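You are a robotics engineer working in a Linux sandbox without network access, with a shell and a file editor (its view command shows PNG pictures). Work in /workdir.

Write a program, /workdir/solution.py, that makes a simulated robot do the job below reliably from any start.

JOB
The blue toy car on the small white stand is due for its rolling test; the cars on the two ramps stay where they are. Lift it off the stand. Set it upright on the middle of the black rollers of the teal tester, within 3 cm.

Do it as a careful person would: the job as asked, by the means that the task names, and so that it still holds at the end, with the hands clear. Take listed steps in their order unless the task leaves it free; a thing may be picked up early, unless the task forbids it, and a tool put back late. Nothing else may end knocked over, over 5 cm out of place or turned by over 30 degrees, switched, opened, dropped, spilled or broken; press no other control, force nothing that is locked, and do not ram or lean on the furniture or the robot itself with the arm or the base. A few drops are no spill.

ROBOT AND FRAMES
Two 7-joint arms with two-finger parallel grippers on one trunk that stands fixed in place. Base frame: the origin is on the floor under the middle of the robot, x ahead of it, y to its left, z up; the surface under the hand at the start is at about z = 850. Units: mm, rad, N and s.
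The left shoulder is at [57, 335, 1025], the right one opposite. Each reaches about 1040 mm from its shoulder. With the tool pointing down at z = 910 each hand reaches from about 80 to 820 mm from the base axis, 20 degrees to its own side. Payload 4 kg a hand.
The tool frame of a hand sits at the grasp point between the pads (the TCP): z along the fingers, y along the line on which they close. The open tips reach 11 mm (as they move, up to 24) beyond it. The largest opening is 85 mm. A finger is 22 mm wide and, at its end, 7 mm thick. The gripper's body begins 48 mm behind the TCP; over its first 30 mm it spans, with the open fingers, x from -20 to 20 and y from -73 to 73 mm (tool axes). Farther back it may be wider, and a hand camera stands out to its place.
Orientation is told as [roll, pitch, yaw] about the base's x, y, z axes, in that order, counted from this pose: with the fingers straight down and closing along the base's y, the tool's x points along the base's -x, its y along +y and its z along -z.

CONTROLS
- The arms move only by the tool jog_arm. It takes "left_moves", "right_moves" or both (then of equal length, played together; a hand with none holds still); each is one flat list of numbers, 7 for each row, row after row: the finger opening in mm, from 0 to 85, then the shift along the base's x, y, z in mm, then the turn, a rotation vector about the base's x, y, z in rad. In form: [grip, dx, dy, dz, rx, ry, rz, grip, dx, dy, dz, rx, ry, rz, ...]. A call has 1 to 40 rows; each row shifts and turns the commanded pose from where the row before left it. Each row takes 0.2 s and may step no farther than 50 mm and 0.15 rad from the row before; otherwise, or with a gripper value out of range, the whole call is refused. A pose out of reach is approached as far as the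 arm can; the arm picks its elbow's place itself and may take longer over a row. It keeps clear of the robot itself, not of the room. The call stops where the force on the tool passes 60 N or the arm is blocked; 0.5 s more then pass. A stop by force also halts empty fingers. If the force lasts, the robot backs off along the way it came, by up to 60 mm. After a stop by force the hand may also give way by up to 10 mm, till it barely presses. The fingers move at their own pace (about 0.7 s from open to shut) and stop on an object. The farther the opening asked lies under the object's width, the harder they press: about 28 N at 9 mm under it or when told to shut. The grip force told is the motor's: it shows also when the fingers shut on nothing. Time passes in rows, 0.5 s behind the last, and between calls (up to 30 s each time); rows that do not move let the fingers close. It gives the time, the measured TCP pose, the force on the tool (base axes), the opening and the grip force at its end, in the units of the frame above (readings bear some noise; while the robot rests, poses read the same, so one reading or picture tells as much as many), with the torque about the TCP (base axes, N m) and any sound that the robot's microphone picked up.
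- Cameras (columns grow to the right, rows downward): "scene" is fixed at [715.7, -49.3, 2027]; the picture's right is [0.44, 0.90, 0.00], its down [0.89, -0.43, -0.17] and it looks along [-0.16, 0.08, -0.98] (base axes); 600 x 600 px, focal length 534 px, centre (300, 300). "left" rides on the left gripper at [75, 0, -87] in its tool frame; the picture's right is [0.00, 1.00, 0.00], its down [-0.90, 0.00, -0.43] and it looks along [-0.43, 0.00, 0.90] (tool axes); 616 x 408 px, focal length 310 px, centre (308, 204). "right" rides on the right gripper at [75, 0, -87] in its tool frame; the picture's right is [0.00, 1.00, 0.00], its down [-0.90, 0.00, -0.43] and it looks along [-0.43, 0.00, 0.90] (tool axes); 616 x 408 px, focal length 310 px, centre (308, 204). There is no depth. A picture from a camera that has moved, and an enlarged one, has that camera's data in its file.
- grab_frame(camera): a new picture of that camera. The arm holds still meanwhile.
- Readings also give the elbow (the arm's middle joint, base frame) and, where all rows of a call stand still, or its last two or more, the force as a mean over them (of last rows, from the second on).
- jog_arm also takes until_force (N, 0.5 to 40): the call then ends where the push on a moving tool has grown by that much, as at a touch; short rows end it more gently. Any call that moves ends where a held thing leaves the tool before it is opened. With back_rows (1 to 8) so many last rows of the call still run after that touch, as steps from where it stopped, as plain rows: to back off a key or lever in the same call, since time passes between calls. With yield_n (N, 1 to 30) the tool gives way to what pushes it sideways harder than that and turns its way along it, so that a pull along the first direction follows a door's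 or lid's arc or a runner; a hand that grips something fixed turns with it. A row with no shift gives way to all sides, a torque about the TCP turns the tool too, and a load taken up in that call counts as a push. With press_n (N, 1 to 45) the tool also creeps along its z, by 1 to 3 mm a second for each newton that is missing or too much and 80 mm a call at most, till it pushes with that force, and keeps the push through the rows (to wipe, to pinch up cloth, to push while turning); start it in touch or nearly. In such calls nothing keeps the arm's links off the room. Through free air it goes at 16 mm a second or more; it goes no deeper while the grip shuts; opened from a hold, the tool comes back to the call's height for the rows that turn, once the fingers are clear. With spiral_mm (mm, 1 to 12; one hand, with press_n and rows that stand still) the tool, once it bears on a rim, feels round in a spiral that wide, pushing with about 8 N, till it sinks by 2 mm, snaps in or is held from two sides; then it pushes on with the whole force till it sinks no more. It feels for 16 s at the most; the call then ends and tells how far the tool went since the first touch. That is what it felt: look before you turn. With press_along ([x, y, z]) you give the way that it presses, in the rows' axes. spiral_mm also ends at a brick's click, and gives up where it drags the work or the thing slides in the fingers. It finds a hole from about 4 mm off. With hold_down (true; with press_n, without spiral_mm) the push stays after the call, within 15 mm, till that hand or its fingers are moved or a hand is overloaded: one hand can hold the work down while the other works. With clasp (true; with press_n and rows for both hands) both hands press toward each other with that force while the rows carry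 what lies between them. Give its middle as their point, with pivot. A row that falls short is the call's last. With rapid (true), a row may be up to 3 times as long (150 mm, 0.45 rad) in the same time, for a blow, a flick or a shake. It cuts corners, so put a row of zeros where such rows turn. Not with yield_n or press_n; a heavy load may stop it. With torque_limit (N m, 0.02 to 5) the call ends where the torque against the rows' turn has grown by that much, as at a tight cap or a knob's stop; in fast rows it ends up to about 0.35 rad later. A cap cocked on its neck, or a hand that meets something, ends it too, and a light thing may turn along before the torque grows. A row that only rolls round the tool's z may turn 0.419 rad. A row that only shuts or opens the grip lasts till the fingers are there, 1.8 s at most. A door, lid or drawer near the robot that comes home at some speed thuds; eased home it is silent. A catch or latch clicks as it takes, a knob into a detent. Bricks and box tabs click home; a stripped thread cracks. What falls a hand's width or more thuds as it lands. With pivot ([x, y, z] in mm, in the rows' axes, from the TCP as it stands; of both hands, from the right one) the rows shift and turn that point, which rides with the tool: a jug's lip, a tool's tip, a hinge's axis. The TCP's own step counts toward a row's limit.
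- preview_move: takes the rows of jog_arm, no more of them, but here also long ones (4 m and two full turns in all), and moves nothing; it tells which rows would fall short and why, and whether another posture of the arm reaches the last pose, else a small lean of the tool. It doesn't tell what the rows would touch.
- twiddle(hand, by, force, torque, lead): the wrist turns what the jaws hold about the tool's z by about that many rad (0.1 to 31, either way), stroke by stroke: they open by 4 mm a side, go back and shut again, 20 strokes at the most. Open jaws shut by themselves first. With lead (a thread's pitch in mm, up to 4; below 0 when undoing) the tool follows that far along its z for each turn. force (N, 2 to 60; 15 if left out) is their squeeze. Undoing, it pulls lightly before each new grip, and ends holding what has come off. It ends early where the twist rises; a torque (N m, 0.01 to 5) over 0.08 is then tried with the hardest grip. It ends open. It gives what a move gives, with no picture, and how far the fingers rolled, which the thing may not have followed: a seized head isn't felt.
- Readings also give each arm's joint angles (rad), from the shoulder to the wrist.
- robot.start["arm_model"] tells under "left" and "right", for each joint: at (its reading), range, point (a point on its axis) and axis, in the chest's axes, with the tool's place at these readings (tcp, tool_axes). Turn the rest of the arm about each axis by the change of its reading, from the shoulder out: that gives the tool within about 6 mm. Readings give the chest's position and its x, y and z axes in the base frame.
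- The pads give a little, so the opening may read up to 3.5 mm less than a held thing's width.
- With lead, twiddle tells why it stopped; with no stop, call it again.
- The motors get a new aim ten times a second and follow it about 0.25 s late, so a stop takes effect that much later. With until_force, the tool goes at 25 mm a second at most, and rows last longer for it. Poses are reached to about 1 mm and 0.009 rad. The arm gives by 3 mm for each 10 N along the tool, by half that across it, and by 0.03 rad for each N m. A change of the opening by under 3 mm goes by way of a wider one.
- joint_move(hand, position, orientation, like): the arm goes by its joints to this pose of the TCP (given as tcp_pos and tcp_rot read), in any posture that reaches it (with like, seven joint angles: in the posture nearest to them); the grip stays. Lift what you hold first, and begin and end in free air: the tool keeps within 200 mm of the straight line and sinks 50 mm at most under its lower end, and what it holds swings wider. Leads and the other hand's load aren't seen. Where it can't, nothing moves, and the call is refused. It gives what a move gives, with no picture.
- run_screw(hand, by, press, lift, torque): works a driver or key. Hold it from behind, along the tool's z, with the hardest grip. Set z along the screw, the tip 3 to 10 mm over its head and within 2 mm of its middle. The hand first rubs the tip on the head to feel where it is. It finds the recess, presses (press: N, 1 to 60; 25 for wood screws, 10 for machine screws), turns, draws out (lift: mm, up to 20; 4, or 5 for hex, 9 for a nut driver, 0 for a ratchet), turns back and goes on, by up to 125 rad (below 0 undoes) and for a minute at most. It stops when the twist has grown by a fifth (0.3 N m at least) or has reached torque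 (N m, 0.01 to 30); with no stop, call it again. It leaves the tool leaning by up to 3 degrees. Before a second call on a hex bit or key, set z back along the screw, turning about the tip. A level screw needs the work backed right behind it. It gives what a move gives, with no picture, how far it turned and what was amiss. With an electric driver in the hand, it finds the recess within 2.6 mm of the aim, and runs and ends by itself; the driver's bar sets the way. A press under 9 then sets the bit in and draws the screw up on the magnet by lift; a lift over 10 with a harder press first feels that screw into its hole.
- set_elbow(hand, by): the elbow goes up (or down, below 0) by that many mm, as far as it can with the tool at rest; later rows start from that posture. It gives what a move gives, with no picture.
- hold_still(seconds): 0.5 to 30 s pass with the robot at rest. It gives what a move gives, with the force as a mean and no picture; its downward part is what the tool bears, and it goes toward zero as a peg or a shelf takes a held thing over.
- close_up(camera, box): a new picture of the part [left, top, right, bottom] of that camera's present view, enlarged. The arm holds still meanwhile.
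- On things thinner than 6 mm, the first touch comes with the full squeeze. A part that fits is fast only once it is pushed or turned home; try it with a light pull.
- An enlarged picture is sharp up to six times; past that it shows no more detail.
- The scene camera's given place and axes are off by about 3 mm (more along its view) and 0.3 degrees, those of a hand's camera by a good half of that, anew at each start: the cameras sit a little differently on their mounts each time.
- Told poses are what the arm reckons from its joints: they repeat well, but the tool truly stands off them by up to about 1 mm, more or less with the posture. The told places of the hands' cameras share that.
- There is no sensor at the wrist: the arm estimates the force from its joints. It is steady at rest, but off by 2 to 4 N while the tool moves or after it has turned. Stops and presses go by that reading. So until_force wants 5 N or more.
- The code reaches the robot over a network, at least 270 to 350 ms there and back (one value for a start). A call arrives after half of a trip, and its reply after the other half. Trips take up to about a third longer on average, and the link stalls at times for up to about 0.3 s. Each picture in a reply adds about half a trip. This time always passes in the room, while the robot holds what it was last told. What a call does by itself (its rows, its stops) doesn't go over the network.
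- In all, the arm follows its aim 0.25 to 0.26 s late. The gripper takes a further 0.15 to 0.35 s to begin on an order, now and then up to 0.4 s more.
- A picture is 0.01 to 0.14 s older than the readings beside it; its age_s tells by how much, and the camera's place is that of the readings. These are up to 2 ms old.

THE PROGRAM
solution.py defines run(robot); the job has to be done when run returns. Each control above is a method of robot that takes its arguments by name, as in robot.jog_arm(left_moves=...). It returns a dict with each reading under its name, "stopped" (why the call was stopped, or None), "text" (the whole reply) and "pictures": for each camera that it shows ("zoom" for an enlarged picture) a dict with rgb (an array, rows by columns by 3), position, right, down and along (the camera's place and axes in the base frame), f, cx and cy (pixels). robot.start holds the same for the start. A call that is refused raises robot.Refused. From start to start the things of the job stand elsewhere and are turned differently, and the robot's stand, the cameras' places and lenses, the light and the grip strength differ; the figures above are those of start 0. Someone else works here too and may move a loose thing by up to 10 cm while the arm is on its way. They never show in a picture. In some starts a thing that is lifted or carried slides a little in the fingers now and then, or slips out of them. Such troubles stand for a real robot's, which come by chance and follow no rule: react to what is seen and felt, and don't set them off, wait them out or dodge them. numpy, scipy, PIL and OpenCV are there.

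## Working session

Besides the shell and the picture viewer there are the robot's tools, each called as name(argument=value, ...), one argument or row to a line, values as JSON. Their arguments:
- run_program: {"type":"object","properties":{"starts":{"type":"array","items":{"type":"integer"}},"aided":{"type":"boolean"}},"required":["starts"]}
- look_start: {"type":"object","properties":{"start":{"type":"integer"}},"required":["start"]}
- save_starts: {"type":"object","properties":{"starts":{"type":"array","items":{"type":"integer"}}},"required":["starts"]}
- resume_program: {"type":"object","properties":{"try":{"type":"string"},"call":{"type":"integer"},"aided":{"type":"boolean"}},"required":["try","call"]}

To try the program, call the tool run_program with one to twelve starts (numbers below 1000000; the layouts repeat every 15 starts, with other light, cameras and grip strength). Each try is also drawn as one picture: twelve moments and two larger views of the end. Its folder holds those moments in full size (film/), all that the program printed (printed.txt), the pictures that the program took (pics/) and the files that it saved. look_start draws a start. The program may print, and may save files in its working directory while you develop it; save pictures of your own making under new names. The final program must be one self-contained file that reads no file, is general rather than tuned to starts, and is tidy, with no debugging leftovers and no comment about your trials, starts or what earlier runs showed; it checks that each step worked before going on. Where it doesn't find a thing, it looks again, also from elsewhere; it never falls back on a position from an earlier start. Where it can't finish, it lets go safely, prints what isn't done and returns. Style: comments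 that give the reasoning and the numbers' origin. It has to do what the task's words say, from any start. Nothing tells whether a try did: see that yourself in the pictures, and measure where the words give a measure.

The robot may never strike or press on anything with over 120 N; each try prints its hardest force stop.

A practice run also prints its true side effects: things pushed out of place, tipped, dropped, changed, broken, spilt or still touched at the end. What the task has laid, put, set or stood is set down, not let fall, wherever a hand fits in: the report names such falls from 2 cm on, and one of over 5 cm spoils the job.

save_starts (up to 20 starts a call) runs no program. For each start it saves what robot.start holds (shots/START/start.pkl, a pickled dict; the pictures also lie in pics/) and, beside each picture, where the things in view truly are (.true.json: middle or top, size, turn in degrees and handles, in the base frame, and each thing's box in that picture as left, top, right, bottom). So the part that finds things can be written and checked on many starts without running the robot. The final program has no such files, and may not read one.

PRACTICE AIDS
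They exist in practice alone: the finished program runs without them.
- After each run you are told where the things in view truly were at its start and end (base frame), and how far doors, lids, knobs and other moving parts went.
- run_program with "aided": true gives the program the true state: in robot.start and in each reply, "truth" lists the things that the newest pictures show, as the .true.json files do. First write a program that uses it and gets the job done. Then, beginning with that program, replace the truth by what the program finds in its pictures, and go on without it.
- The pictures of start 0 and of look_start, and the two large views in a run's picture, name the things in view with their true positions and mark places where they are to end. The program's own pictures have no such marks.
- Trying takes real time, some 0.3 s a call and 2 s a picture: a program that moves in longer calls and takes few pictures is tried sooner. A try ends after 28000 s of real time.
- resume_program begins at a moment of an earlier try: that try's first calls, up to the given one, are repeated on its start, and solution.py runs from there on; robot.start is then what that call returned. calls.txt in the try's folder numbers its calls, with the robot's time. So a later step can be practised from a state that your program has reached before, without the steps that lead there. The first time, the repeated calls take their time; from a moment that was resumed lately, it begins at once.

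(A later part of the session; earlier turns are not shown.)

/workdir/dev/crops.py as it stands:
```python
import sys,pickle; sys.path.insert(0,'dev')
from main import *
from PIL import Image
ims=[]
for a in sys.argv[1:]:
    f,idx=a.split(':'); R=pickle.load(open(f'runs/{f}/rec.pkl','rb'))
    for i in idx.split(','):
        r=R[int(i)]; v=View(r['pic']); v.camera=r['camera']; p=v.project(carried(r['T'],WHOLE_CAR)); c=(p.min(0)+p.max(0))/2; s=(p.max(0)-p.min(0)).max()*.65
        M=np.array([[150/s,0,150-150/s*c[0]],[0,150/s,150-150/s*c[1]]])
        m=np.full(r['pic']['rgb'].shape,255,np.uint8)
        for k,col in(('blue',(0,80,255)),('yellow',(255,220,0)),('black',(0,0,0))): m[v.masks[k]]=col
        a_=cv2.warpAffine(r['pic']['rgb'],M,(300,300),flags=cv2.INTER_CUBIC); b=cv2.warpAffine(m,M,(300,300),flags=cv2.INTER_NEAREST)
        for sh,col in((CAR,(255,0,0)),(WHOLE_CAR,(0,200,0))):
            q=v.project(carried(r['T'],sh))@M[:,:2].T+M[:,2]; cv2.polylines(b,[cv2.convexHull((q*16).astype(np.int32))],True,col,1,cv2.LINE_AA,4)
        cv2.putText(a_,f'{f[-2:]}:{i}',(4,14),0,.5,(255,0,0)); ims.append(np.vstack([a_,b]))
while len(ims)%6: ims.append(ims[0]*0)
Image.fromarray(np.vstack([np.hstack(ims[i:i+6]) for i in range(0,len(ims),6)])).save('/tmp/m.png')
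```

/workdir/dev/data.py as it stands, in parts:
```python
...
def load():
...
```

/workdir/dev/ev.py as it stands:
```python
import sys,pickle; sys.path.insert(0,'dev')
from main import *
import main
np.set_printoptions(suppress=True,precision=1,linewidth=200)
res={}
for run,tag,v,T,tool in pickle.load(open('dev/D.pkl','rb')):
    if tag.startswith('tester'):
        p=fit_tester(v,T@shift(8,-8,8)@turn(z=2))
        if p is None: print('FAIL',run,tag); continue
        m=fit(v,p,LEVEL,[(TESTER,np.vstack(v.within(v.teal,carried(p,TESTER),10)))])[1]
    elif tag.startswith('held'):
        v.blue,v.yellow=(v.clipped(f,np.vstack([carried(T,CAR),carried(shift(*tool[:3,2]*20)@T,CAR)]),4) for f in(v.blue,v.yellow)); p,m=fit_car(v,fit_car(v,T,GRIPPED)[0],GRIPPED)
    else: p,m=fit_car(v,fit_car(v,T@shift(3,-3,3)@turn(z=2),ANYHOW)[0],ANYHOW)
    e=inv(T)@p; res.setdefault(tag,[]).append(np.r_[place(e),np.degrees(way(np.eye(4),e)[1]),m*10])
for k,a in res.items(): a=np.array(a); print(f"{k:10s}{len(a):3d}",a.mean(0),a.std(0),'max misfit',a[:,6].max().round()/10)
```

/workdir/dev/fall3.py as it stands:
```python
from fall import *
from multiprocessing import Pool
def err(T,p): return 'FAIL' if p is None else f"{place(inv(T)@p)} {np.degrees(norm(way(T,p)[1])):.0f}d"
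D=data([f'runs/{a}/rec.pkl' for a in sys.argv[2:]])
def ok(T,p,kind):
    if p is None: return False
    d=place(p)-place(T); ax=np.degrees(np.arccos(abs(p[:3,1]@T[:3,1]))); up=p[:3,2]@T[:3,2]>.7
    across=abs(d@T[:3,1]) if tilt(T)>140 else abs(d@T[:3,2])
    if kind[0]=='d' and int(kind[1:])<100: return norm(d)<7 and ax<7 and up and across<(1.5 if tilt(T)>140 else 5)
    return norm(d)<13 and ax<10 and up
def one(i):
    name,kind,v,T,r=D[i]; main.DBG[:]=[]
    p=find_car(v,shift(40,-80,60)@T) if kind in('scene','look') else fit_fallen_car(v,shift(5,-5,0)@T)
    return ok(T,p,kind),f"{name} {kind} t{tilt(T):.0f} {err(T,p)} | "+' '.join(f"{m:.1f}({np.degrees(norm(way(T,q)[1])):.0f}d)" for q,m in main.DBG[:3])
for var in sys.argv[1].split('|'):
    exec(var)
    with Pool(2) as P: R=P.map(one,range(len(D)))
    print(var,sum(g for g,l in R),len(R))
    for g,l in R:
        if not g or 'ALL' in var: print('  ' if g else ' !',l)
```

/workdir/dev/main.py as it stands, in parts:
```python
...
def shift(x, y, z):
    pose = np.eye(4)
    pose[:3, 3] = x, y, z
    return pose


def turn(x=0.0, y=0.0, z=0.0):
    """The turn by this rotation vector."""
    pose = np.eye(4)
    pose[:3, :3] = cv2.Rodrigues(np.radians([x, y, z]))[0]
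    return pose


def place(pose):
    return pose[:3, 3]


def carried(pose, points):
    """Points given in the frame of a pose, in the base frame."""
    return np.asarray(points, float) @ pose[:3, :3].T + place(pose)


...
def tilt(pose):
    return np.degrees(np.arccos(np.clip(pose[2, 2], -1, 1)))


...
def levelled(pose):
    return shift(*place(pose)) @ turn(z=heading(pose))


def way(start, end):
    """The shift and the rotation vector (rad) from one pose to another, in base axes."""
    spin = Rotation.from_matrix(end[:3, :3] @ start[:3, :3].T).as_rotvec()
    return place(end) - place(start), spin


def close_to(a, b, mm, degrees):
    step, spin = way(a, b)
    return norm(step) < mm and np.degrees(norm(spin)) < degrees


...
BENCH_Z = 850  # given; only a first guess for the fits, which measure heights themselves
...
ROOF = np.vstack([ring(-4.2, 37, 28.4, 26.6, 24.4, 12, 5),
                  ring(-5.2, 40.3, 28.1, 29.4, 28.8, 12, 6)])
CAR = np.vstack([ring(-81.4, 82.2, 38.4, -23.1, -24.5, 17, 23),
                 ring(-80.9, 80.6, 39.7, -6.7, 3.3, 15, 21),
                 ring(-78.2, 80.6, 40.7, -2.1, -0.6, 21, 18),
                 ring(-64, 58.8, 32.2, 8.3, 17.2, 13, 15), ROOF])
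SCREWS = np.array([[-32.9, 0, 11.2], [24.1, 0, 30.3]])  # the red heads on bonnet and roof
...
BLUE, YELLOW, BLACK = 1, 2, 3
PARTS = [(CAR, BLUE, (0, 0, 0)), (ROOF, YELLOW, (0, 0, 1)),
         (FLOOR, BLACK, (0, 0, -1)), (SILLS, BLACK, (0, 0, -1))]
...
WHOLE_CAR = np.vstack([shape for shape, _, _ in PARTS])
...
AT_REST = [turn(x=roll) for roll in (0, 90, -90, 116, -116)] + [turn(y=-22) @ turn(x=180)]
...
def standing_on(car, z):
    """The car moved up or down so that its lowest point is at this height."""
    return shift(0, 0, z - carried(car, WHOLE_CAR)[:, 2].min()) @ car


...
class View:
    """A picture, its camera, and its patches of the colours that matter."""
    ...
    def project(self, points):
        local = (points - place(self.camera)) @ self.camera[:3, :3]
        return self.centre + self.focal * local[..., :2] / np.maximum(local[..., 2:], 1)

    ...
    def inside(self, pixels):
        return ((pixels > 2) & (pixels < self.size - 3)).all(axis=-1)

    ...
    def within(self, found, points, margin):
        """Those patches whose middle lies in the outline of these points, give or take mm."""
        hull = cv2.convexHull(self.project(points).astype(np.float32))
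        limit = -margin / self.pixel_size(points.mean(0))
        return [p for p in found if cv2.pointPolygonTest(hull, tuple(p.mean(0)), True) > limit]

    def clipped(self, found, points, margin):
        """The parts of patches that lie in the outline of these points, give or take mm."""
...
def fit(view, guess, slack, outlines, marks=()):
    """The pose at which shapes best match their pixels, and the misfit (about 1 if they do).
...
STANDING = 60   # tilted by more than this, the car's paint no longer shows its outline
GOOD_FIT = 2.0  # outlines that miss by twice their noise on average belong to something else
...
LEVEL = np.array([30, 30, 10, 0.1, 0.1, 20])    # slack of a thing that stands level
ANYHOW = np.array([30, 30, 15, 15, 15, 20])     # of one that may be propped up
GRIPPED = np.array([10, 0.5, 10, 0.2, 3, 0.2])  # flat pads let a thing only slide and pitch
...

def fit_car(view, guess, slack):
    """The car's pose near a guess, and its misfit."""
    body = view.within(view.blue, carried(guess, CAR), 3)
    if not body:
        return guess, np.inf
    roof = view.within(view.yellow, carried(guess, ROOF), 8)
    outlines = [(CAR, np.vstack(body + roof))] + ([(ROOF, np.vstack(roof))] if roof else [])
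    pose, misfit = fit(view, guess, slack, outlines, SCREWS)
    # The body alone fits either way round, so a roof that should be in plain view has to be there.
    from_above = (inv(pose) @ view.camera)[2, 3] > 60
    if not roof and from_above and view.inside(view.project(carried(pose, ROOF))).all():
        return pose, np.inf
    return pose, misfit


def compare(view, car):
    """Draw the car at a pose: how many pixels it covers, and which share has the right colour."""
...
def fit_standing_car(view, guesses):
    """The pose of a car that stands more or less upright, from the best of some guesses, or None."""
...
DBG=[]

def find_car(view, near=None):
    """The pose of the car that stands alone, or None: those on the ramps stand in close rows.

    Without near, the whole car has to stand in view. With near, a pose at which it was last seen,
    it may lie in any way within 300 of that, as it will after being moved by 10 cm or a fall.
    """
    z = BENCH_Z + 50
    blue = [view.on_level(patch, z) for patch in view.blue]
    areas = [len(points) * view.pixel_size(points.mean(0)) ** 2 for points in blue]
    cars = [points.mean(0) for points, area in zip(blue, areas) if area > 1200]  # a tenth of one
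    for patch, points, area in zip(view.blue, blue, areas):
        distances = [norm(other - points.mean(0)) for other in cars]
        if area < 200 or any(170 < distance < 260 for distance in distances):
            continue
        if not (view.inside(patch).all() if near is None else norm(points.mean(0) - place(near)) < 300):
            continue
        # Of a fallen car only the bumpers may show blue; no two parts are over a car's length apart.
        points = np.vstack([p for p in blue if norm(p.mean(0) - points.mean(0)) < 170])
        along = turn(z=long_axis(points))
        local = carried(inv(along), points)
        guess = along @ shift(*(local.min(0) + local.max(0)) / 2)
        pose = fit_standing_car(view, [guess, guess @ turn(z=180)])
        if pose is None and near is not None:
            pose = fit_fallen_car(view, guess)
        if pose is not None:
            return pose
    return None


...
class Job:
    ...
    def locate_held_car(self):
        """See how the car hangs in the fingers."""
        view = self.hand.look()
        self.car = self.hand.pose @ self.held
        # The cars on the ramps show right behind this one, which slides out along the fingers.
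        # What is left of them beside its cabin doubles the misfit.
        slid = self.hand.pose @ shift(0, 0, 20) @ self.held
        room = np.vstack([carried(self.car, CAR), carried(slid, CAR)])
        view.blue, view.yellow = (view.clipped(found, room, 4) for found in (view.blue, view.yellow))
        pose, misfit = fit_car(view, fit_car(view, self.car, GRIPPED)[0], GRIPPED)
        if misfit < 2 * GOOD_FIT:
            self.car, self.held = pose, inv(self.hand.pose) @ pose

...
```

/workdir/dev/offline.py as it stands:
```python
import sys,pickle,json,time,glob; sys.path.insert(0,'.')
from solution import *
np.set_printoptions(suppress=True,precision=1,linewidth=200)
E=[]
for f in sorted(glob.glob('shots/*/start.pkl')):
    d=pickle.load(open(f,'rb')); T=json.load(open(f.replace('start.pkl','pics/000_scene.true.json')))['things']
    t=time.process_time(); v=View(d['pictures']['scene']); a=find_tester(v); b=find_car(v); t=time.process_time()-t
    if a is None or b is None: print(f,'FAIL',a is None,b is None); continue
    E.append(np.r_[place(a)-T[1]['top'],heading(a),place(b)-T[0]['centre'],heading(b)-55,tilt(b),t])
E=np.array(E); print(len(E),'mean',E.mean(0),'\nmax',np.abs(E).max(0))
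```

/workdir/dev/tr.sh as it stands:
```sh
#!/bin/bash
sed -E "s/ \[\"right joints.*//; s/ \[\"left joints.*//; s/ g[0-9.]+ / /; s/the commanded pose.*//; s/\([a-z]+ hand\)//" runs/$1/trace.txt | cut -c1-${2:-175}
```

```bash
cd /workdir && dev/tr.sh 016_start40 200 | sed -n '/DROP/,$p' | awk '/DROP/{n++} n>=2' | sed -n '14,60p' | cut -c1-170; echo; dev/tr.sh 016_start42 170 | awk '/DROP/{n++} n>=2' | sed -n '14,200p' | grep -v "would fall" | cut -c1-170;  dev/tr.sh 016_start42 170 | awk '/DROP/{n++} n>=2' | grep -c "would fall"
```

```text
49 85.5 r [764.5, -54.6, 994.0] [-1.314, -0.138, 1.267] F[-0.2, -8.6, -1.9] w85.2 q[0.3, 1.1, -0.9, 1.5, 2.2, 1.5, 2.5] ['hardest press of base, trunk or arm so far: 58 N
50 89.0 r [760.3, -50.6, 974.7] [-0.005, -0.52, 0.768] F[-2.6, -3.4, 1.2] w85.2 q[-0.1, 1.2, -1.5, 0.9, 1.3, 1.2, 3.1] ['hardest press of base, trunk or arm so far: 58 N'
51 91.0 r [760.5, -50.7, 974.4] [-0.007, -0.52, 0.768] F[-2.5, -3.2, -0.5] w0.0 q[-0.1, 1.2, -1.5, 0.9, 1.3, 1.2, 3.1] ['hardest press of base, trunk or arm so far: 58 N'
52 93.4 r [699.0, -109.6, 1121.7] [-0.005, -0.52, 0.766] F[-1.2, -0.5, -0.8] w0.0 q[-0.2, 1.0, -1.8, 0.9, 1.3, 1.5, 3.1] ['hardest press of base, trunk or arm so far: 58 
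53 95.4 r [699.1, -109.2, 1121.4] [-0.005, -0.518, 0.768] F[-0.8, -0.7, -0.4] w85.2 q[-0.2, 1.0, -1.8, 0.9, 1.3, 1.5, 3.1] ['hardest press of base, trunk or arm so far: 5
54 truth [([793.0, -27.0, 888.0], 211.0, 116)]
55 truth [([793.0, -27.0, 888.0], 211.0, 116)]
57 99.5 r [699.9, -74.1, 1089.5] [0.005, -0.265, 0.389] F[0.5, -1.3, 0.0] w85.2 q[0.1, 1.0, -1.5, 0.5, 1.3, 1.8, 2.8] ['hardest press of base, trunk or arm so far: 58 N',
58 truth [([793.0, -27.0, 888.0], 211.0, 116)]
  locate_car:  [794.2, -27.5, 888.1] h30.1 t116.0
  PLAN right w56 z[ 0.5   0.87 -0.  ] x[-0.87  0.5  -0.  ] legs4 goal [493.7, -59.6, 901.2] h-0.1 t38.0
60 103.9 r [688.3, -1.2, 1038.2] [-0.515, -0.468, 0.769] F[-0.3, -4.6, 0.2] w85.2 q[0.2, 1.0, -1.4, 1.1, 1.7, 1.5, 2.5] ['hardest press of base, trunk or arm so far: 58 N
61 truth [([793.0, -27.0, 888.0], 211.0, 116)]
  locate_car:  [797.8, -27.2, 888.1] h28.9 t116.0
62 106.8 r [766.2, -9.2, 943.5] [-0.512, -0.461, 0.751] F[-1.0, -2.8, -1.0] w80.4 q[0.2, 1.2, -1.3, 1.0, 1.8, 1.4, 2.6] ['hardest press of base, trunk or arm so far: 58 N
63 truth [([793.0, -27.0, 888.0], 211.0, 116)]
  locate_car:  [797.9, -27.9, 888.1] h28.6 t116.0
64 110.8 r [797.9, -16.1, 905.3] [-0.518, -0.471, 0.752] F[-0.4, -0.7, 1.6] w80.4 q[0.2, 1.3, -1.3, 0.9, 1.8, 1.3, 2.6] ['hardest press of base, trunk or arm so far: 58 N
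65 116.7 r [797.5, -15.2, 905.3] [-0.518, -0.471, 0.754] F[-0.5, -0.5, 0.8] w57.6 q[0.2, 1.3, -1.3, 0.9, 1.8, 1.3, 2.6] ['hardest press of base, trunk or arm so far: 58 N
66 118.3 r [797.3, -15.3, 988.8] [-0.513, -0.467, 0.75] F[-0.3, 1.2, 0.8] w57.6 q[0.2, 1.2, -1.3, 0.8, 1.7, 1.4, 2.7] ['hardest press of base, trunk or arm so far: 58 N',
67 122.1 r [498.5, -73.9, 1002.5] [0.979, -0.318, -0.43] F[0.2, 9.2, 2.5] w57.6 q[-0.7, 1.3, -1.9, 2.3, 1.9, 0.9, 1.0] ['hardest press of base, trunk or arm so far: 58 N'
68 127.2 r [499.1, -73.6, 917.6] [0.979, -0.316, -0.428] F[-1.3, -2.6, 1.0] w57.2 q[-0.7, 1.5, -1.7, 2.3, 2.2, 1.0, 0.9] ['hardest press of base, trunk or arm so far: 58 
69 128.6 r [499.3, -73.7, 917.5] [0.979, -0.316, -0.429] F[-1.2, -2.3, 1.1] w71.6 q[-0.7, 1.5, -1.7, 2.3, 2.2, 1.0, 0.9] ['hardest press of base, trunk or arm so far: 58 
70 131.0 r [421.6, -179.5, 1000.3] [0.976, -0.319, -0.433] F[0.5, -1.7, -0.5] w71.6 q[-1.1, 1.3, -2.0, 2.5, 1.7, 0.8, 1.2] ['hardest press of base, trunk or arm so far: 5
71 132.4 r [421.5, -179.6, 1000.4] [0.977, -0.318, -0.431] F[-0.5, -2.1, 0.8] w85.2 q[-1.1, 1.3, -2.0, 2.5, 1.7, 0.8, 1.2] ['hardest press of base, trunk or arm so far: 5
72 truth [([473.0, -103.0, 885.0], -12.0, 0)]
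73 truth [([473.0, -103.0, 885.0], -12.0, 0)]
75 138.3 r [378.1, -155.3, 1090.6] [-0.002, -0.258, 0.506] F[-0.1, -7.0, -2.5] w85.2 q[-0.6, 0.8, -2.1, 1.8, 0.9, 1.6, 2.2] ['hardest press of base, trunk or arm so far: 
76 truth [([473.0, -103.0, 885.0], -12.0, 0)]
  locate_car:  [474.7, -100.4, 883.3] h-11.6 t0.0
  PLAN right w81 z[ 0.5   0.   -0.87] x[-0.87  0.   -0.5 ] legs4 goal [837.1, -214.6, 932.9] h-0.1 t0.1
78 142.7 r [390.8, -83.9, 1024.4] [-0.003, -0.525, -0.197] F[1.4, -3.7, 0.1] w85.2 q[-0.0, 0.4, -1.4, 1.9, 1.0, 1.3, 1.2] ['hardest press of base, trunk or arm so far: 58
79 truth [([473.0, -103.0, 885.0], -12.0, 0)]
  locate_car:  [474.4, -102.7, 884.7] h-11.6 t0.0
80 145.3 r [449.9, -97.6, 922.0] [-0.005, -0.525, -0.196] F[-1.3, -4.8, -1.5] w85.2 q[0.0, 0.7, -1.2, 2.0, 1.3, 1.2, 1.1] ['hardest press of base, trunk or arm so far: 58
81 truth [([473.0, -103.0, 885.0], -12.0, 0)]
82 truth [([473.0, -103.0, 885.0], -12.0, 0)]
84 150.8 r [378.7, -155.9, 1090.4] [0.004, -0.258, 0.506] F[0.5, -4.7, -0.9] w85.2 q[-0.6, 0.7, -2.0, 1.8, 0.8, 1.5, 2.2] ['hardest press of base, trunk or arm so far: 58
85 truth [([473.0, -103.0, 885.0], -12.0, 0)]
  locate_car:  [473.9, -100.6, 883.9] h-11.8 t0.0
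86 truth [([473.0, -103.0, 885.0], -12.0, 0)]
  locate_car:  [474.0, -100.5, 883.5] h-11.8 t0.0
  PLAN right w81 z[ 0.64  0.   -0.77] x[-0.77  0.   -0.64] legs4 goal [837.1, -214.6, 932.9] h-0.1 t0.1
88 156.4 r [365.7, -77.8, 1007.9] [-0.002, -0.707, -0.208] F[0.2, -7.6, -0.8] w85.2 q[0.3, 0.4, -1.2, 2.1, 1.1, 1.3, 0.9] ['hardest press of base, trunk or arm so far: 58
89 truth [([473.0, -103.0, 885.0], -12.0, 0)]
90 truth [([473.0, -103.0, 885.0], -12.0, 0)]
92 161.6 r [378.1, -155.8, 1091.1] [0.0, -0.262, 0.509] F[-0.8, -3.9, 0.1] w85.2 q[-0.6, 0.7, -2.0, 1.8, 0.8, 1.5, 2.2] ['hardest press of base, trunk or arm so far: 58 N

79 139.0 r [688.3, 46.6, 993.2] [-1.29, -0.157, 1.433] F[-8.3, 1.1, 1.0] w85.2 q[-1.7, -1.2, -1.9, 1.5, 0.8, 0.1, 2.6] ['heard: thud']
80 141.4 r [684.1, 48.6, 981.3] [-0.66, -0.433, 1.239] F[-2.3, 2.5, -1.6] w85.2 q[-2.4, -0.7, -3.1, 1.4, 0.7, 0.5, 3.1] 
81 143.5 r [684.0, 48.6, 981.0] [-0.658, -0.433, 1.239] F[-2.3, 1.6, -2.0] w0.0 q[-2.4, -0.7, -3.1, 1.4, 0.7, 0.5, 3.1] 
82 146.0 r [566.8, 29.4, 1101.8] [-0.66, -0.436, 1.234] F[-1.6, 2.0, -1.2] w0.0 q[-2.3, -0.3, -3.1, 1.6, 0.6, 0.7, 3.1] 
83 148.2 r [566.3, 29.5, 1101.6] [-0.669, -0.434, 1.238] F[-2.6, 1.2, -1.0] w84.8 q[-2.3, -0.3, -3.0, 1.6, 0.6, 0.7, 3.1] 
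84 truth [([683.0, 90.0, 888.0], 237.0, 116)]
85 truth [([683.0, 90.0, 888.0], 237.0, 116)]
  locate_car:  [681.1, 84.6, 888.1] h57.4 t116.0
  PLAN right w56 z[ 0.5   0.87 -0.  ] x[ 0.87 -0.5   0.  ] legs4 goal [465.7, -8.0, 900.6] h-0.3 t38.0
154 179.5 r [574.6, 57.4, 1038.9] [0.525, 0.466, -1.895] F[2.1, -2.9, 4.5] w84.8 q[-1.9, -0.5, -2.3, 1.5, -0.4, 0.6, 0.8] 
155 truth [([683.0, 90.0, 888.0], 237.0, 116)]
  locate_car:  [684.5, 91.0, 888.1] h57.1 t116.0
156 182.5 r [647.4, 91.4, 944.5] [0.513, 0.469, -1.903] F[4.7, -1.3, 5.4] w80.0 q[-2.1, -0.8, -2.5, 1.4, -0.5, 0.4, 0.8] 
157 truth [([683.0, 90.0, 888.0], 237.0, 116)]
  locate_car:  [762.0, -78.3, 881.7] h-60.7 t158.0
158 185.5 r [594.1, 71.2, 1014.8] [0.513, 0.471, -1.903] F[2.9, -1.6, 4.2] w80.0 q[-2.0, -0.6, -2.4, 1.5, -0.4, 0.5, 0.8] 
159 187.0 r [594.2, 71.4, 1014.5] [0.513, 0.47, -1.901] F[3.3, -2.4, 5.1] w84.8 q[-2.0, -0.6, -2.4, 1.5, -0.4, 0.5, 0.8] 
160 truth [([683.0, 90.0, 888.0], 237.0, 116)]
  locate_car:  [789.8, -217.6, 881.7] h-46.5 t158.0
67
```

View /workdir/runs/016_start42/film.png

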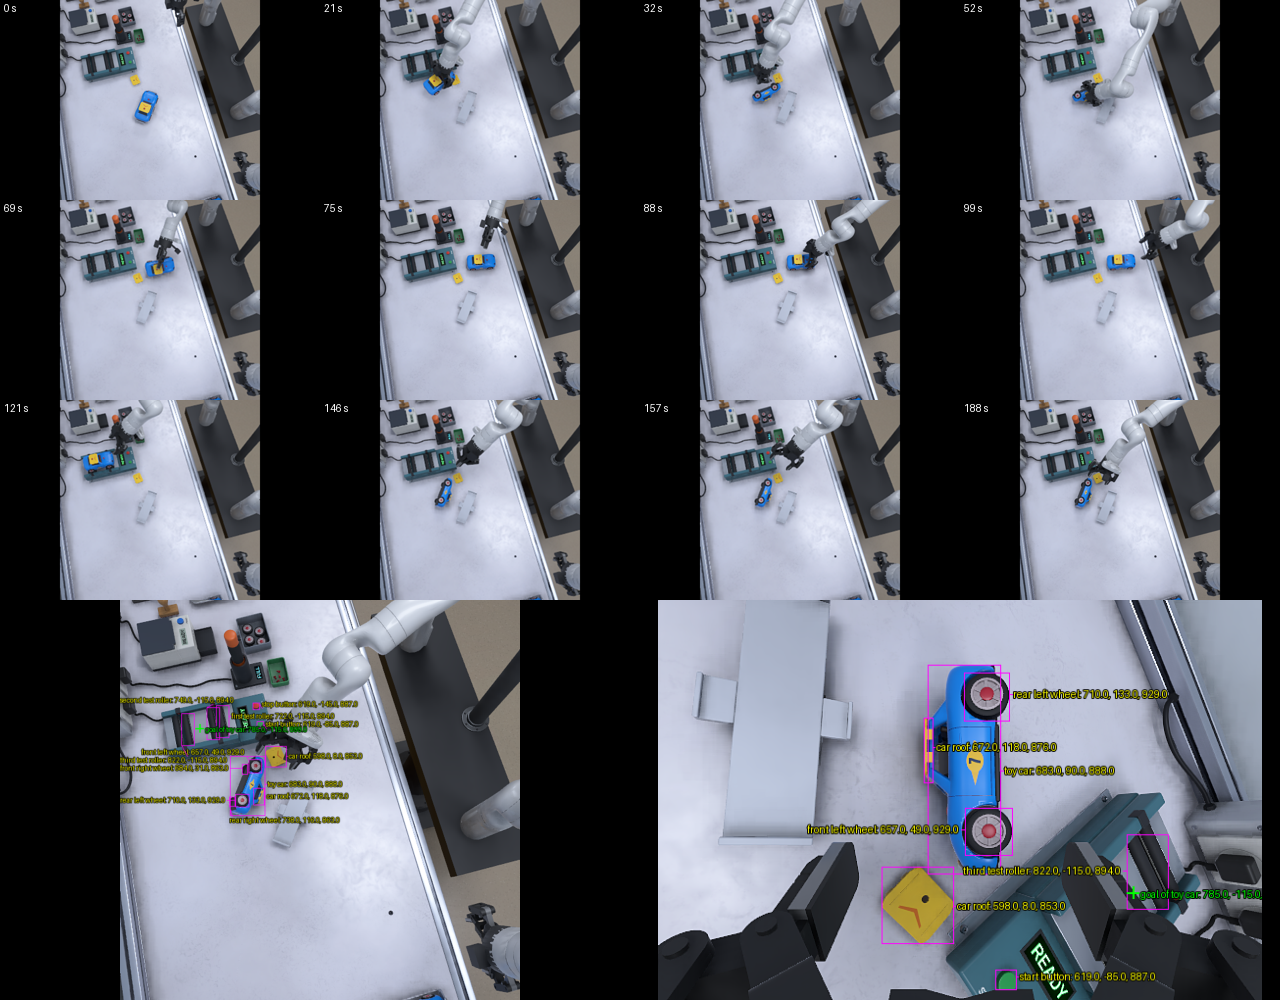

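```bash
cd /workdir && export OMP_NUM_THREADS=1 OPENBLAS_NUM_THREADS=1; grep -B2 -m1 "hardest press" runs/016_start40/trace.txt | cut -c1-330; cat > dev/stand.py <<'E'
from fall import *
n=0
for f in sys.argv[1:]:
    for i,r in enumerate(pickle.load(open(f'runs/{f}/rec.pkl','rb'))):
        T=r['T']
        if T is None or r['opening']==0 or tilt(T)>60 or r['tool'] is None: continue
        v=View(r['pic']); v.camera=r['camera']; seen=v.inside(v.project(carried(T,WHOLE_CAR))).mean()
        if seen<.6: continue
        g=shift(2,-2,0)@T; p=fit_standing_car(v,[g]); n+=1
        if p is None or not close_to(p,T,5,4):
            q,m=fit_car(v,fit_car(v,g,ANYHOW)[0],ANYHOW)
            print(f,i,f"d{norm(place(r['tool'])-place(T)):.0f} seen{seen:.1f} misfit{m:.1f} share{compare(v,T)[1]:.2f}",p is not None,place(inv(T)@(q if p is None else p)),f"{np.degrees(norm(way(T,q)[1])):.0f}d")
print(n)
E
python dev/stand.py 014_start4{0,1,2,3} 016_start4{0,1,2}
```

```text
13 23.2 r [636.8, 91.9, 963.9] [0.0, -0.527, 0.965] F[1.1, -0.6, -2.1] w81.2 g32.0 q[0.1, 1.0, -1.1, 1.2, 0.9, 0.9, 3.0] 
14 25.8 r [731.4, -32.4, 973.5] [0.0, -0.527, 0.665] F[2.0, -2.5, -3.3] w81.2 g31.2 q[-0.1, 1.0, -1.1, 1.1, 0.9, 1.0, 2.9] 
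16 29.7 r [724.5, -24.9, 1019.8] [1.227, -0.227, 0.181] F[2.6, 5.8, 0.5] w81.2 g31.6 q[-0.2, 1.6, -2.0, 0.6, 0.8, 1.4, 3.1] ['the right forearm leant on something, up to 60 N', 'hardest press of base, trunk or arm so far: 58 N', 'stops so far: 1', 'stopped in row 14 (right hand): the arm was blocked (forearm on something outside
016_start40 16 d148 seen1.0 misfit3.2 share0.78 False [1.6 1.7 0.6] 4d
016_start40 20 d44 seen1.0 misfit2.3 share0.83 False [0.6 0.  0. ] 1d
016_start40 24 d165 seen1.0 misfit3.2 share0.80 False [-0.4  8.1  4.2] 16d
016_start40 31 d165 seen1.0 misfit0.6 share0.86 True [-4.2  0.3  4.1] 1d
016_start42 12 d45 seen1.0 misfit2.9 share0.83 False [0.5 0.1 0.2] 1d
118
```

```bash
cd /workdir && export OMP_NUM_THREADS=1; sed -i "s/for k,col in(('blue',(0,80,255)),('yellow',(255,220,0)),('black',(0,0,0))): m\[v.masks\[k\]\]=col/for k,col in((1,(0,80,255)),(2,(255,220,0)),(3,(0,0,0))): m[v.colours==k]=col/; s/while len(ims)%6: ims.append(ims\[0\]\*0)/while len(ims)%6 and len(ims)>6: ims.append(ims[0]*0)/" dev/crops.py; python dev/crops.py 016_start40:16,20,24 016_start42:12
```

```text
(no output)
```

View /tmp/m.png

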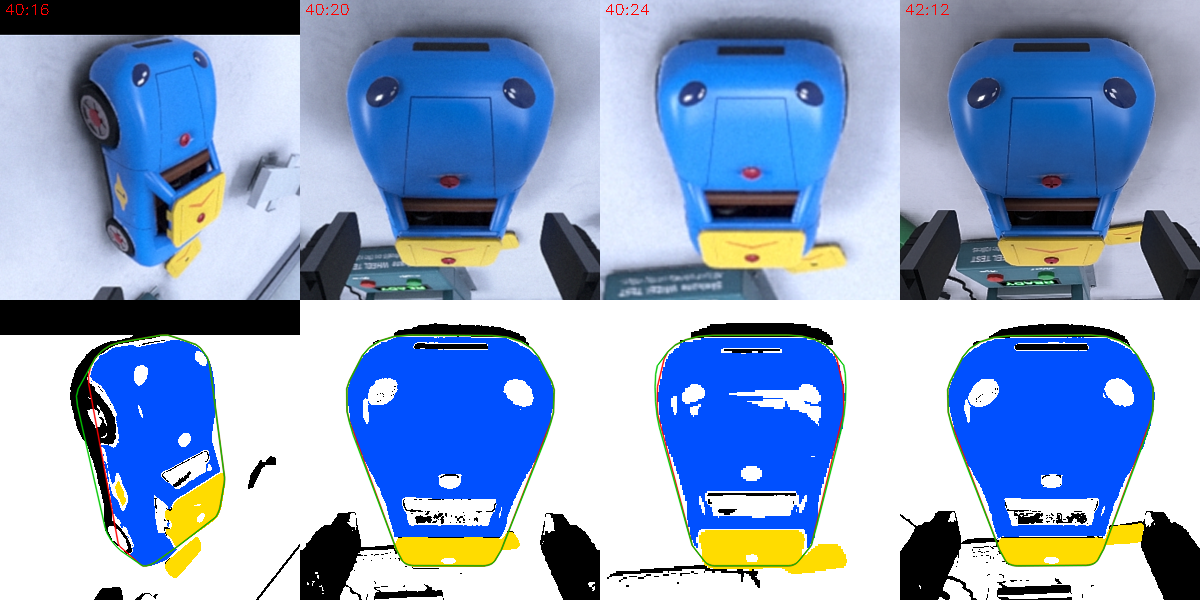

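```bash
cd /workdir && export OMP_NUM_THREADS=1 OPENBLAS_NUM_THREADS=1; cp dev/main.py dev/main_v4.py; python - <<'E'
s=open('dev/main.py').read()
a=s.index('def fit_car('); b=s.index('def find_car')
s=s[:a]+'''def fit_car(view, guess, slack, margins):
    """The car's pose near a guess, and its misfit.

    A spare roof on the bench may adjoin the car's own in the picture. So each round of the fit
    counts yellow only within its margin of where the roof is expected.
    """
    pose = guess
    for margin in margins:
        body = view.within(view.blue, carried(pose, CAR), 3)
        if not body:
            return pose, np.inf
        expected = carried(pose, ROOF)
        roof = view.within(view.clipped(view.yellow, expected, margin), expected, margin / 3)
        outlines = [(CAR, np.vstack(body + roof))] + ([(ROOF, np.vstack(roof))] if roof else [])
        pose, misfit = fit(view, pose, slack, outlines, SCREWS)
    return pose, misfit


def compare(view, car):
    """Draw the car at a pose: how many pixels it covers, and which share shows each colour right."""
    eye, drawn = place(inv(car) @ view.camera), np.zeros_like(view.colours)
    for shape, colour, _ in sorted(PARTS, key=lambda part: (eye - part[0].mean(0)) @ part[2]):
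        hull = cv2.convexHull((16 * view.project(carried(car, shape))).astype(np.int32))
        cv2.fillConvexPoly(drawn, hull, colour, shift=4)  # in sixteenths of a pixel
    wanted, seen = drawn[drawn > 0], view.colours[drawn > 0]
    return len(wanted), np.bincount(wanted[wanted == seen], minlength=4) / max(len(wanted), 1)


def match_car(view, guesses):
    """The best of some poses, once each is slid and turned on its level to match the colours.

    The best is that whose right pixels outnumber the wrong ones by most. This is coarser than a
    fit of the outline, but shadows and things beside the car do not mislead it.
    """
    def cost(pose):
        covered, shares = compare(view, pose)
        return covered * (0.5 - shares.sum())

    def settle(pose, step):
        def slid(by):
            return levelled(pose) @ shift(*by[:2], 0) @ turn(z=by[2]) @ inv(levelled(pose)) @ pose

        options = {"initial_simplex": step * np.eye(4, 3), "xatol": step / 20, "fatol": np.inf}
        return slid(optimize.minimize(lambda by: cost(slid(by)), np.zeros(3), method="Nelder-Mead",
                                      bounds=[(-3 * step, 3 * step)] * 3, options=options).x)

    return settle(min((settle(guess, 15) for guess in guesses), key=cost), 4)


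def looks_like_the_car(view, pose):
    """Windows, hubs and lamps take up to a third of the pixels; from below, a tenth is blue."""
    _, shares = compare(view, pose)
    return shares.sum() > 0.6 and shares[BLUE] > 0.04


def fit_standing_car(view, guesses):
    """The pose of a car that stands more or less upright near one of the guesses, or None."""
    pose, misfit = fit_car(view, match_car(view, guesses), ANYHOW, (6, 3, 2))
    if misfit >= GOOD_FIT or tilt(pose) > STANDING or not looks_like_the_car(view, pose):
        return None
    # One view tells tilt less well than place, so a level pose is taken if it fits about as well.
    level, level_misfit = fit_car(view, levelled(pose), LEVEL, [3])
    return level if level_misfit < misfit + 0.15 else pose


def fit_fallen_car(view, guess):
    """The pose of a car that lies on the bench along a guess, on its side or roof, or None."""
    pose = match_car(view, [standing_on(levelled(guess) @ turn(z=flip) @ attitude, BENCH_Z)
                            for attitude, flip in product(AT_REST, (0, 180))])
    return pose if tilt(pose) > STANDING and looks_like_the_car(view, pose) else None


'''+s[b:]
s=s.replace("fit_car(view, fit_car(view, self.car, GRIPPED)[0], GRIPPED)","fit_car(view, self.car, GRIPPED, (20, 4))")
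open('dev/main.py','w').write(s)
s=open('dev/ev.py').read()
s=s.replace("fit_car(v,fit_car(v,T,GRIPPED)[0],GRIPPED)","fit_car(v,T,GRIPPED,(20,4))").replace("fit_car(v,fit_car(v,T@shift(3,-3,3)@turn(z=2),ANYHOW)[0],ANYHOW)","fit_car(v,match_car(v,[T@(shift(10,-10,-16) if 'far' in tag else shift(3,-3,3))@turn(z=2)]),ANYHOW,(6,3,2))")
open('dev/ev.py','w').write(s)
s=open('dev/stand.py').read()
s=s.replace("fit_car(v,fit_car(v,g,ANYHOW)[0],ANYHOW)","fit_car(v,match_car(v,[g]),ANYHOW,(6,3,2))")
open('dev/stand.py','w').write(s)
s=open('dev/fall3.py').read()
s=s.replace("; main.DBG[:]=[]","").replace('''+' '.join(f"{m:.1f}({np.degrees(norm(way(T,q)[1])):.0f}d)" for q,m in main.DBG[:3])''',"+str((100*compare(v,T if p is None else p)[1]).round())")
open('dev/fall3.py','w').write(s)
E
sed -i 's/sys.path.insert(0,.\..)/sys.path.insert(0,"dev")/; s/from solution import/from main import/' dev/offline.py
python dev/ev.py; python dev/offline.py; python dev/stand.py 014_start4{0,1,2,3} 016_start4{0,1,2}; python dev/fall3.py "ALL=1" | grep "ALL\|!\|t1[57]"
```

```text
tester     10 [ 1.1 -0.1 -0.7 -0.   0.1 -0.1  5. ] [0.8 0.6 1.2 0.  0.  0.1 0.4] max misfit 0.6
far        10 [-0.6  0.3  0.1  0.1  0.8  0.   3. ] [0.6 0.3 0.7 0.2 0.2 0.1 0.4] max misfit 0.4
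hover      14 [ 0.2  0.2 -0.5 -0.  -0.1  0.   2.7] [0.4 0.5 0.5 0.1 0.2 0.1 0.2] max misfit 0.3
held       15 [-0.2 -0.   0.  -0.1 -0.4  0.   9.8] [0.7 0.1 0.6 0.5 0.5 0.2 2.9] max misfit 1.8
end         9 [-2.7 -0.1  1.5 -0.   0.7 -0.3  6.5] [0.8 0.7 0.5 0.1 0.3 0.2 0.2] max misfit 0.7
benchfar   15 [-0.4  0.  -1.5  0.3  0.6  0.1  3.6] [0.4 0.  0.7 0.2 0.6 0.1 0.9] max misfit 0.6
benchhover 13 [ 0.  -0.  -0.7 -0.1 -0.  -0.   2.8] [0.  0.  0.2 0.1 0.1 0.  0.1] max misfit 0.3
tester4     6 [-0.6  0.1  0.6 -0.   0.  -0.4  2.4] [1.3 1.3 1.2 0.  0.  0.8 0.7] max misfit 0.3
far4        6 [-0.1 -0.2  0.2  0.1  0.9 -0.   2.7] [1.  1.1 0.5 0.2 0.1 0.1 0.1] max misfit 0.3
hover4      6 [ 0.2 -0.   0.1  0.1 -0.2 -0.1  1.8] [0.7 1.  0.6 0.1 0.1 0.1 0.2] max misfit 0.2
held4      27 [-0.3  0.2  0.9  0.1  0.1 -0.   7.1] [0.9 0.9 1.  0.2 0.6 0.2 2.5] max misfit 1.0
end4        6 [-2.8 -0.1  2.7 -0.1  1.1 -0.3  6. ] [1.  1.  0.6 0.1 0.3 0.2 0.4] max misfit 0.6
20 mean [ 0.5 -2.1 -2.3 -0.1 -1.  -1.1 -3.4 -0.2  0.1  0.4] 
max [ 9.3  8.7 11.8  0.7  9.6  7.7 16.3  0.8  2.3  0.5]
ALL=1 53 56
   012_36:1 scene t158 [-3.9  3.8 -3.5] 3d | [ 0. 10.  0. 58.]
   013_36:1 scene t158 [-4.6  4.9 -3.8] 1d | [ 0. 10.  0. 59.]
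   013_36:2 d188 t158 [-2.1 -0.9 -2.8] 0d | [ 0. 12.  0. 71.]
   013_36:3 scene t158 [-3.   3.1 -3.2] 1d | [ 0. 10.  0. 60.]
   013_36:4 d68 t158 [-1.9 -1.  -2.7] 0d | [ 0. 14.  0. 64.]
 ! 013_36:10 d65 t116 [ 6.8  1.7 -3.9] 1d | [ 0. 68.  0.  7.]
   014_40:13 d278 t159 [-0.  -1.4 -2. ] 1d | [ 0.  7.  0. 78.]
   014_40:14 scene t159 [-1.   4.8 -2.4] 1d | [ 0.  8.  0. 71.]
   014_40:15 look t159 [-0.1 -0.6 -2.1] 1d | [ 0.  6.  0. 80.]
   014_40:16 d190 t159 [ 0.6 -0.6 -1.7] 1d | [ 0.  7.  0. 77.]
   014_40:17 scene t159 [-0.6  5.5 -2.2] 1d | [ 0.  8.  0. 71.]
   014_40:18 d70 t159 [-0.6  0.7 -2.2] 1d | [ 0.  7.  0. 78.]
   014_42:23 scene t174 [-12.    0.8  -2.9] 173d | [ 0.  7.  0. 71.]
   014_42:24 look t174 [ 8.7  2.  -0.9] 16d | [ 0.  6.  0. 73.]
 ! 014_42:25 d188 t174 [14.9  0.7 -0.3] 16d | [ 0. 10.  0. 71.]
   014_42:26 scene t174 [-12.4   1.5  -3. ] 174d | [ 0.  7.  0. 70.]
 ! 014_42:27 d68 t174 [16.2  0.3 -0.1] 16d | [ 0. 10.  0. 71.]Traceback (most recent call last):
  File "/workdir/dev/stand.py", line 12, in <module>
    print(f,i,f"d{norm(place(r['tool'])-place(T)):.0f} seen{seen:.1f} misfit{m:.1f} share{compare(v,T)[1]:.2f}",p is not None,place(inv(T)@(q if p is None else p)),f"{np.degrees(norm(way(T,q)[1])):.0f}d")
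                                                                                         ^^^^^^^^^^^^^^^^^^^^^
TypeError: unsupported format string passed to numpy.ndarray.__format__
```

```bash
cd /workdir && export OMP_NUM_THREADS=1 OPENBLAS_NUM_THREADS=1; sed -i 's/share{compare(v,T)\[1\]:.2f}/share{compare(v,T)[1].sum():.2f}/' dev/stand.py; sed -i 's/from below, a tenth is blue/from below, 6 % are blue/; s/shares\[BLUE\] > 0.04/shares[BLUE] > 0.03/' dev/main.py; python dev/stand.py 014_start4{0,1,2,3} 016_start4{0,1,2}
cat > dev/stand2.py <<'E'
# find_car from a stale pose, on all recorded standing views
from fall import *
n=0; bad=0
for f in sys.argv[1:]:
    for i,r in enumerate(pickle.load(open(f'runs/{f}/rec.pkl','rb'))):
        T=r['T']
        if T is None or r['opening']==0 or tilt(T)>60: continue
        v=View(r['pic']); v.camera=r['camera']; seen=v.inside(v.project(carried(T,WHOLE_CAR))).mean()
        d=0 if r['tool'] is None else norm(place(r['tool'])-place(T))
        if seen<.6 or 0<d<100: continue
        rng=np.random.default_rng(i); n+=1
        p=find_car(v,shift(60,-60,30)@T)
        if p is None or not close_to(p,T,7 if d else 20,5): print('find',f,i,f"d{d:.0f} seen{seen:.1f} t{tilt(T):.0f} z{T[2,3]:.0f} share{compare(v,T)[1].sum():.2f}",None if p is None else (place(inv(T)@p),round(np.degrees(norm(way(T,p)[1])))))
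        g=T@shift(*rng.uniform(-60,60,2),rng.uniform(0,60))@turn(z=rng.uniform(-40,40)); p=fit_standing_car(v,[g]); bad+=p is None
        if p is not None and not close_to(p,T,7 if d else 20,5): print('stale',f,i,f"d{d:.0f}",place(inv(T)@g),place(inv(T)@p),round(np.degrees(norm(way(T,p)[1]))))
print(n,bad)
E
python dev/stand2.py 014_start4{0,1,2,3} 016_start4{0,1,2}
```

```text
014_start41 10 d142 seen1.0 misfit1.2 share0.76 True [ 1.   2.6 -0.9] 5d
016_start40 24 d165 seen1.0 misfit0.9 share0.80 True [0.3 2.2 3.2] 5d
016_start40 31 d165 seen1.0 misfit0.6 share0.86 True [-4.2  0.3  4.1] 1d
118
find 014_start41 10 d142 seen1.0 t0 z885 share0.76 None
find 016_start40 17 d0 seen1.0 t0 z885 share0.65 (array([ -3.3,  -2.8, -19.7]), 0)
stale 016_start40 17 d0 [ 41.4 -40.7  33.5] [ -3.3  -2.8 -19.7] 0
find 016_start40 21 d0 seen1.0 t0 z885 share0.66 (array([ -3.4,  -2.4, -20. ]), 0)
stale 016_start40 21 d0 [33.7 12.7 42.6] [ -3.4  -2.4 -20. ] 0
find 016_start40 24 d165 seen1.0 t0 z885 share0.80 (array([0.3, 2.2, 3.2]), 5)
find 016_start41 19 d167 seen1.0 t0 z885 share0.77 None
find 016_start42 13 d0 seen1.0 t0 z885 share0.60 (array([ -2.5, -34.8, -67.1]), 7)
stale 016_start42 13 d0 [43.8 42.6 48.7] [ -2.5 -33.3 -64. ] 6
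find 016_start42 16 d164 seen1.0 t0 z885 share0.85 (array([-24.4,   6.8,  25.1]), 178)
85 12
```

```bash
cd /workdir && export OMP_NUM_THREADS=1 OPENBLAS_NUM_THREADS=1; python - <<'E'
s=open('dev/main.py').read()
s=s.replace('''        pose, misfit = fit(view, pose, slack, outlines, SCREWS)
    return pose, misfit
''','''        pose, misfit = fit(view, pose, slack, outlines, SCREWS)
    # The body alone fits either way round, so a roof that should be in plain view has to be there.
    from_above = (inv(pose) @ view.camera)[2, 3] > 60
    if not roof and from_above and view.inside(view.project(expected)).all():
        return pose, np.inf
    return pose, misfit
''')
s=s.replace('''    pose, misfit = fit_car(view, match_car(view, guesses), ANYHOW, (6, 3, 2))
''','''    fits = [fit_car(view, match_car(view, [guess]), ANYHOW, (6, 3, 2)) for guess in guesses]
    pose, misfit = min(fits, key=lambda found: found[1])
''')
open('dev/main.py','w').write(s)
E
python dev/stand2.py 014_start4{0,1,2,3} 016_start4{0,1,2} | grep -v " d0 "; sed -n '/    def has_room/,/# Handling/p' dev/main.py; for r in 016_start40 016_start41 016_start42; do grep PLAN runs/$r/trace.txt | grep -v "w81"; done; python - <<'E'
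import pickle
d=pickle.load(open('shots/'+sorted(__import__('os').listdir('shots'))[0]+'/start.pkl','rb'))
import numpy as np
for j in d['arm_model']['right']['joints'] if 'joints' in d['arm_model']['right'] else [d['arm_model']['right']]: print(j)
E
grep -m2 "would fall" runs/016_start42/trace.txt
```

```text
find 016_start40 24 d165 seen1.0 t0 z885 share0.80 (array([0.3, 2.2, 3.2]), 5)
85 12
    def has_room(self, car, grip):
        """Whether the gripper, on its way to this grip, misses the bench, tester and stand."""
        points = np.vstack([carried(backed_off(car @ grip.pose, back), gripper(grip.opening))
                            for back in (0, 15, 30, HOVER)])
        for frame, (low, high) in ((self.tester, TESTER_BOX), (self.stand, STAND_BOX)):
            if frame is not None:
                local = carried(inv(frame), points)
                if ((low < local) & (local < high)).all(axis=1).any():
                    return False
        return points[:, 2].min() > self.tester[2, 3] - DECK_HEIGHT + 5

    def seats(self, grip):
        """The car's poses on the rollers, either way round, if this grip holds it upright."""
        seat = self.tester @ shift(0, 0, SEAT_HEIGHT)
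        return [seat, seat @ turn(z=180)] if 0 in grip.rolls else []

    def stopovers(self, grip):
        """Poses on a free spot that both arms reach; first those in line with the tester."""
        spots = find_free_spots(self.first_view)
        nearest = spots[np.argsort(norm(spots - COMMON_REACH, axis=1))[:1]]
        return [self.on_bench(shift(*spot) @ turn(z=heading(self.tester) + yaw + flip) @ turn(x=roll))
                for spot, yaw, flip, roll
                in product(nearest, (0, 30, -30, 60, -60), (0, 180), grip.rolls)]

    def plan(self):
        """A hand, a grip and a goal: the rollers if possible, else a stopover for a better grip."""
        for goals, hand, grip in product((self.seats, self.stopovers), self.hands, grips(self.car)):
            tool = self.car @ grip.pose
            failed = [other for other in self.blocked if norm(way(tool, other)[0]) < 20]
            if len(failed) >= 3 or any(close_to(tool, other, 20, 5) for other in failed):
                continue
            picking = [backed_off(tool, OVERVIEW), tool, self.aloft(self.car) @ grip.pose]
            if not (hand.is_long_enough(*picking) and self.has_room(self.car, grip)):
                continue
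            for goal in goals(grip):
                placing = [self.aloft(goal) @ grip.pose, goal @ grip.pose]
                if hand.is_long_enough(*placing) and self.has_room(goal, grip):
                    self.use(hand)
                    path = hand.route(*picking, *placing)
                    if path is not None:
                        return path, grip, goal
        raise GiveUp("neither hand finds a way to grip and move the car")

    # Handling.
  PLAN right w56 z[ 0.5   0.87 -0.  ] x[-0.87  0.5  -0.  ] legs4 goal [493.7, -59.6, 901.2] h-0.1 t38.0
  PLAN right w56 z[ 0.26  0.97 -0.  ] x[-0.97  0.26 -0.  ] legs4 goal [688.4, -33.9, 901.5] h-30.0 t38.0
  PLAN right w56 z[ 0.5   0.87 -0.  ] x[-0.87  0.5  -0.  ] legs4 goal [465.7, -8.0, 900.6] h-0.3 t38.0
  PLAN right w56 z[ 0.5   0.87 -0.  ] x[ 0.87 -0.5   0.  ] legs4 goal [465.7, -8.0, 900.6] h-0.3 t38.0
{'at': [-0.75259, 0.25988, -1.31144, 1.48405, 0.25255, 1.58808, 2.59548], 'range': [[-3.05433, 3.05433], [-2.19911, 2.19911], [-3.05433, 3.05433], [0.03491, 2.53073], [-3.05433, 3.05433], [-2.04204, 2.04204], [-3.05433, 3.05433]], 'point': [[60.0, -330.0, -128.4], [56.3, -333.9, 0.0], [91.4, -375.5, 203.3], [127.7, -407.2, 408.2], [302.6, -293.8, 413.6], [393.0, -238.7, 415.5], [393.2, -238.7, 248.0]], 'axis': [[0.0, 0.0, 1.0], [0.6835, 0.73, 0.0], [-0.1876, 0.1757, -0.9664], [-0.5065, 0.8257, 0.2484], [-0.8547, -0.5189, -0.0181], [-0.5189, 0.8548, -0.0015], [-0.0015, 0.0009, 1.0]], 'slides': [False, False, False, False, False, False, False], 'tcp': [393.4, -238.8, 106.0], 'tool_axes': [[-1.0, 0.0006, -0.0015], [0.0006, 1.0, -0.0009], [0.0015, -0.0009, -1.0]]}
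86 right hand would fall short: row 3, 4 (row 3: joint 3, 7 at its end (1 is at the shoulder); short by 30.0 mm and 0.768 rad; another posture of the arm
87 right hand would fall short: row 3, 4 (row 3: joint 3, 7 at its end (1 is at the shoulder); short by 5.0 mm and 0.175 rad; another posture of the arm 
```

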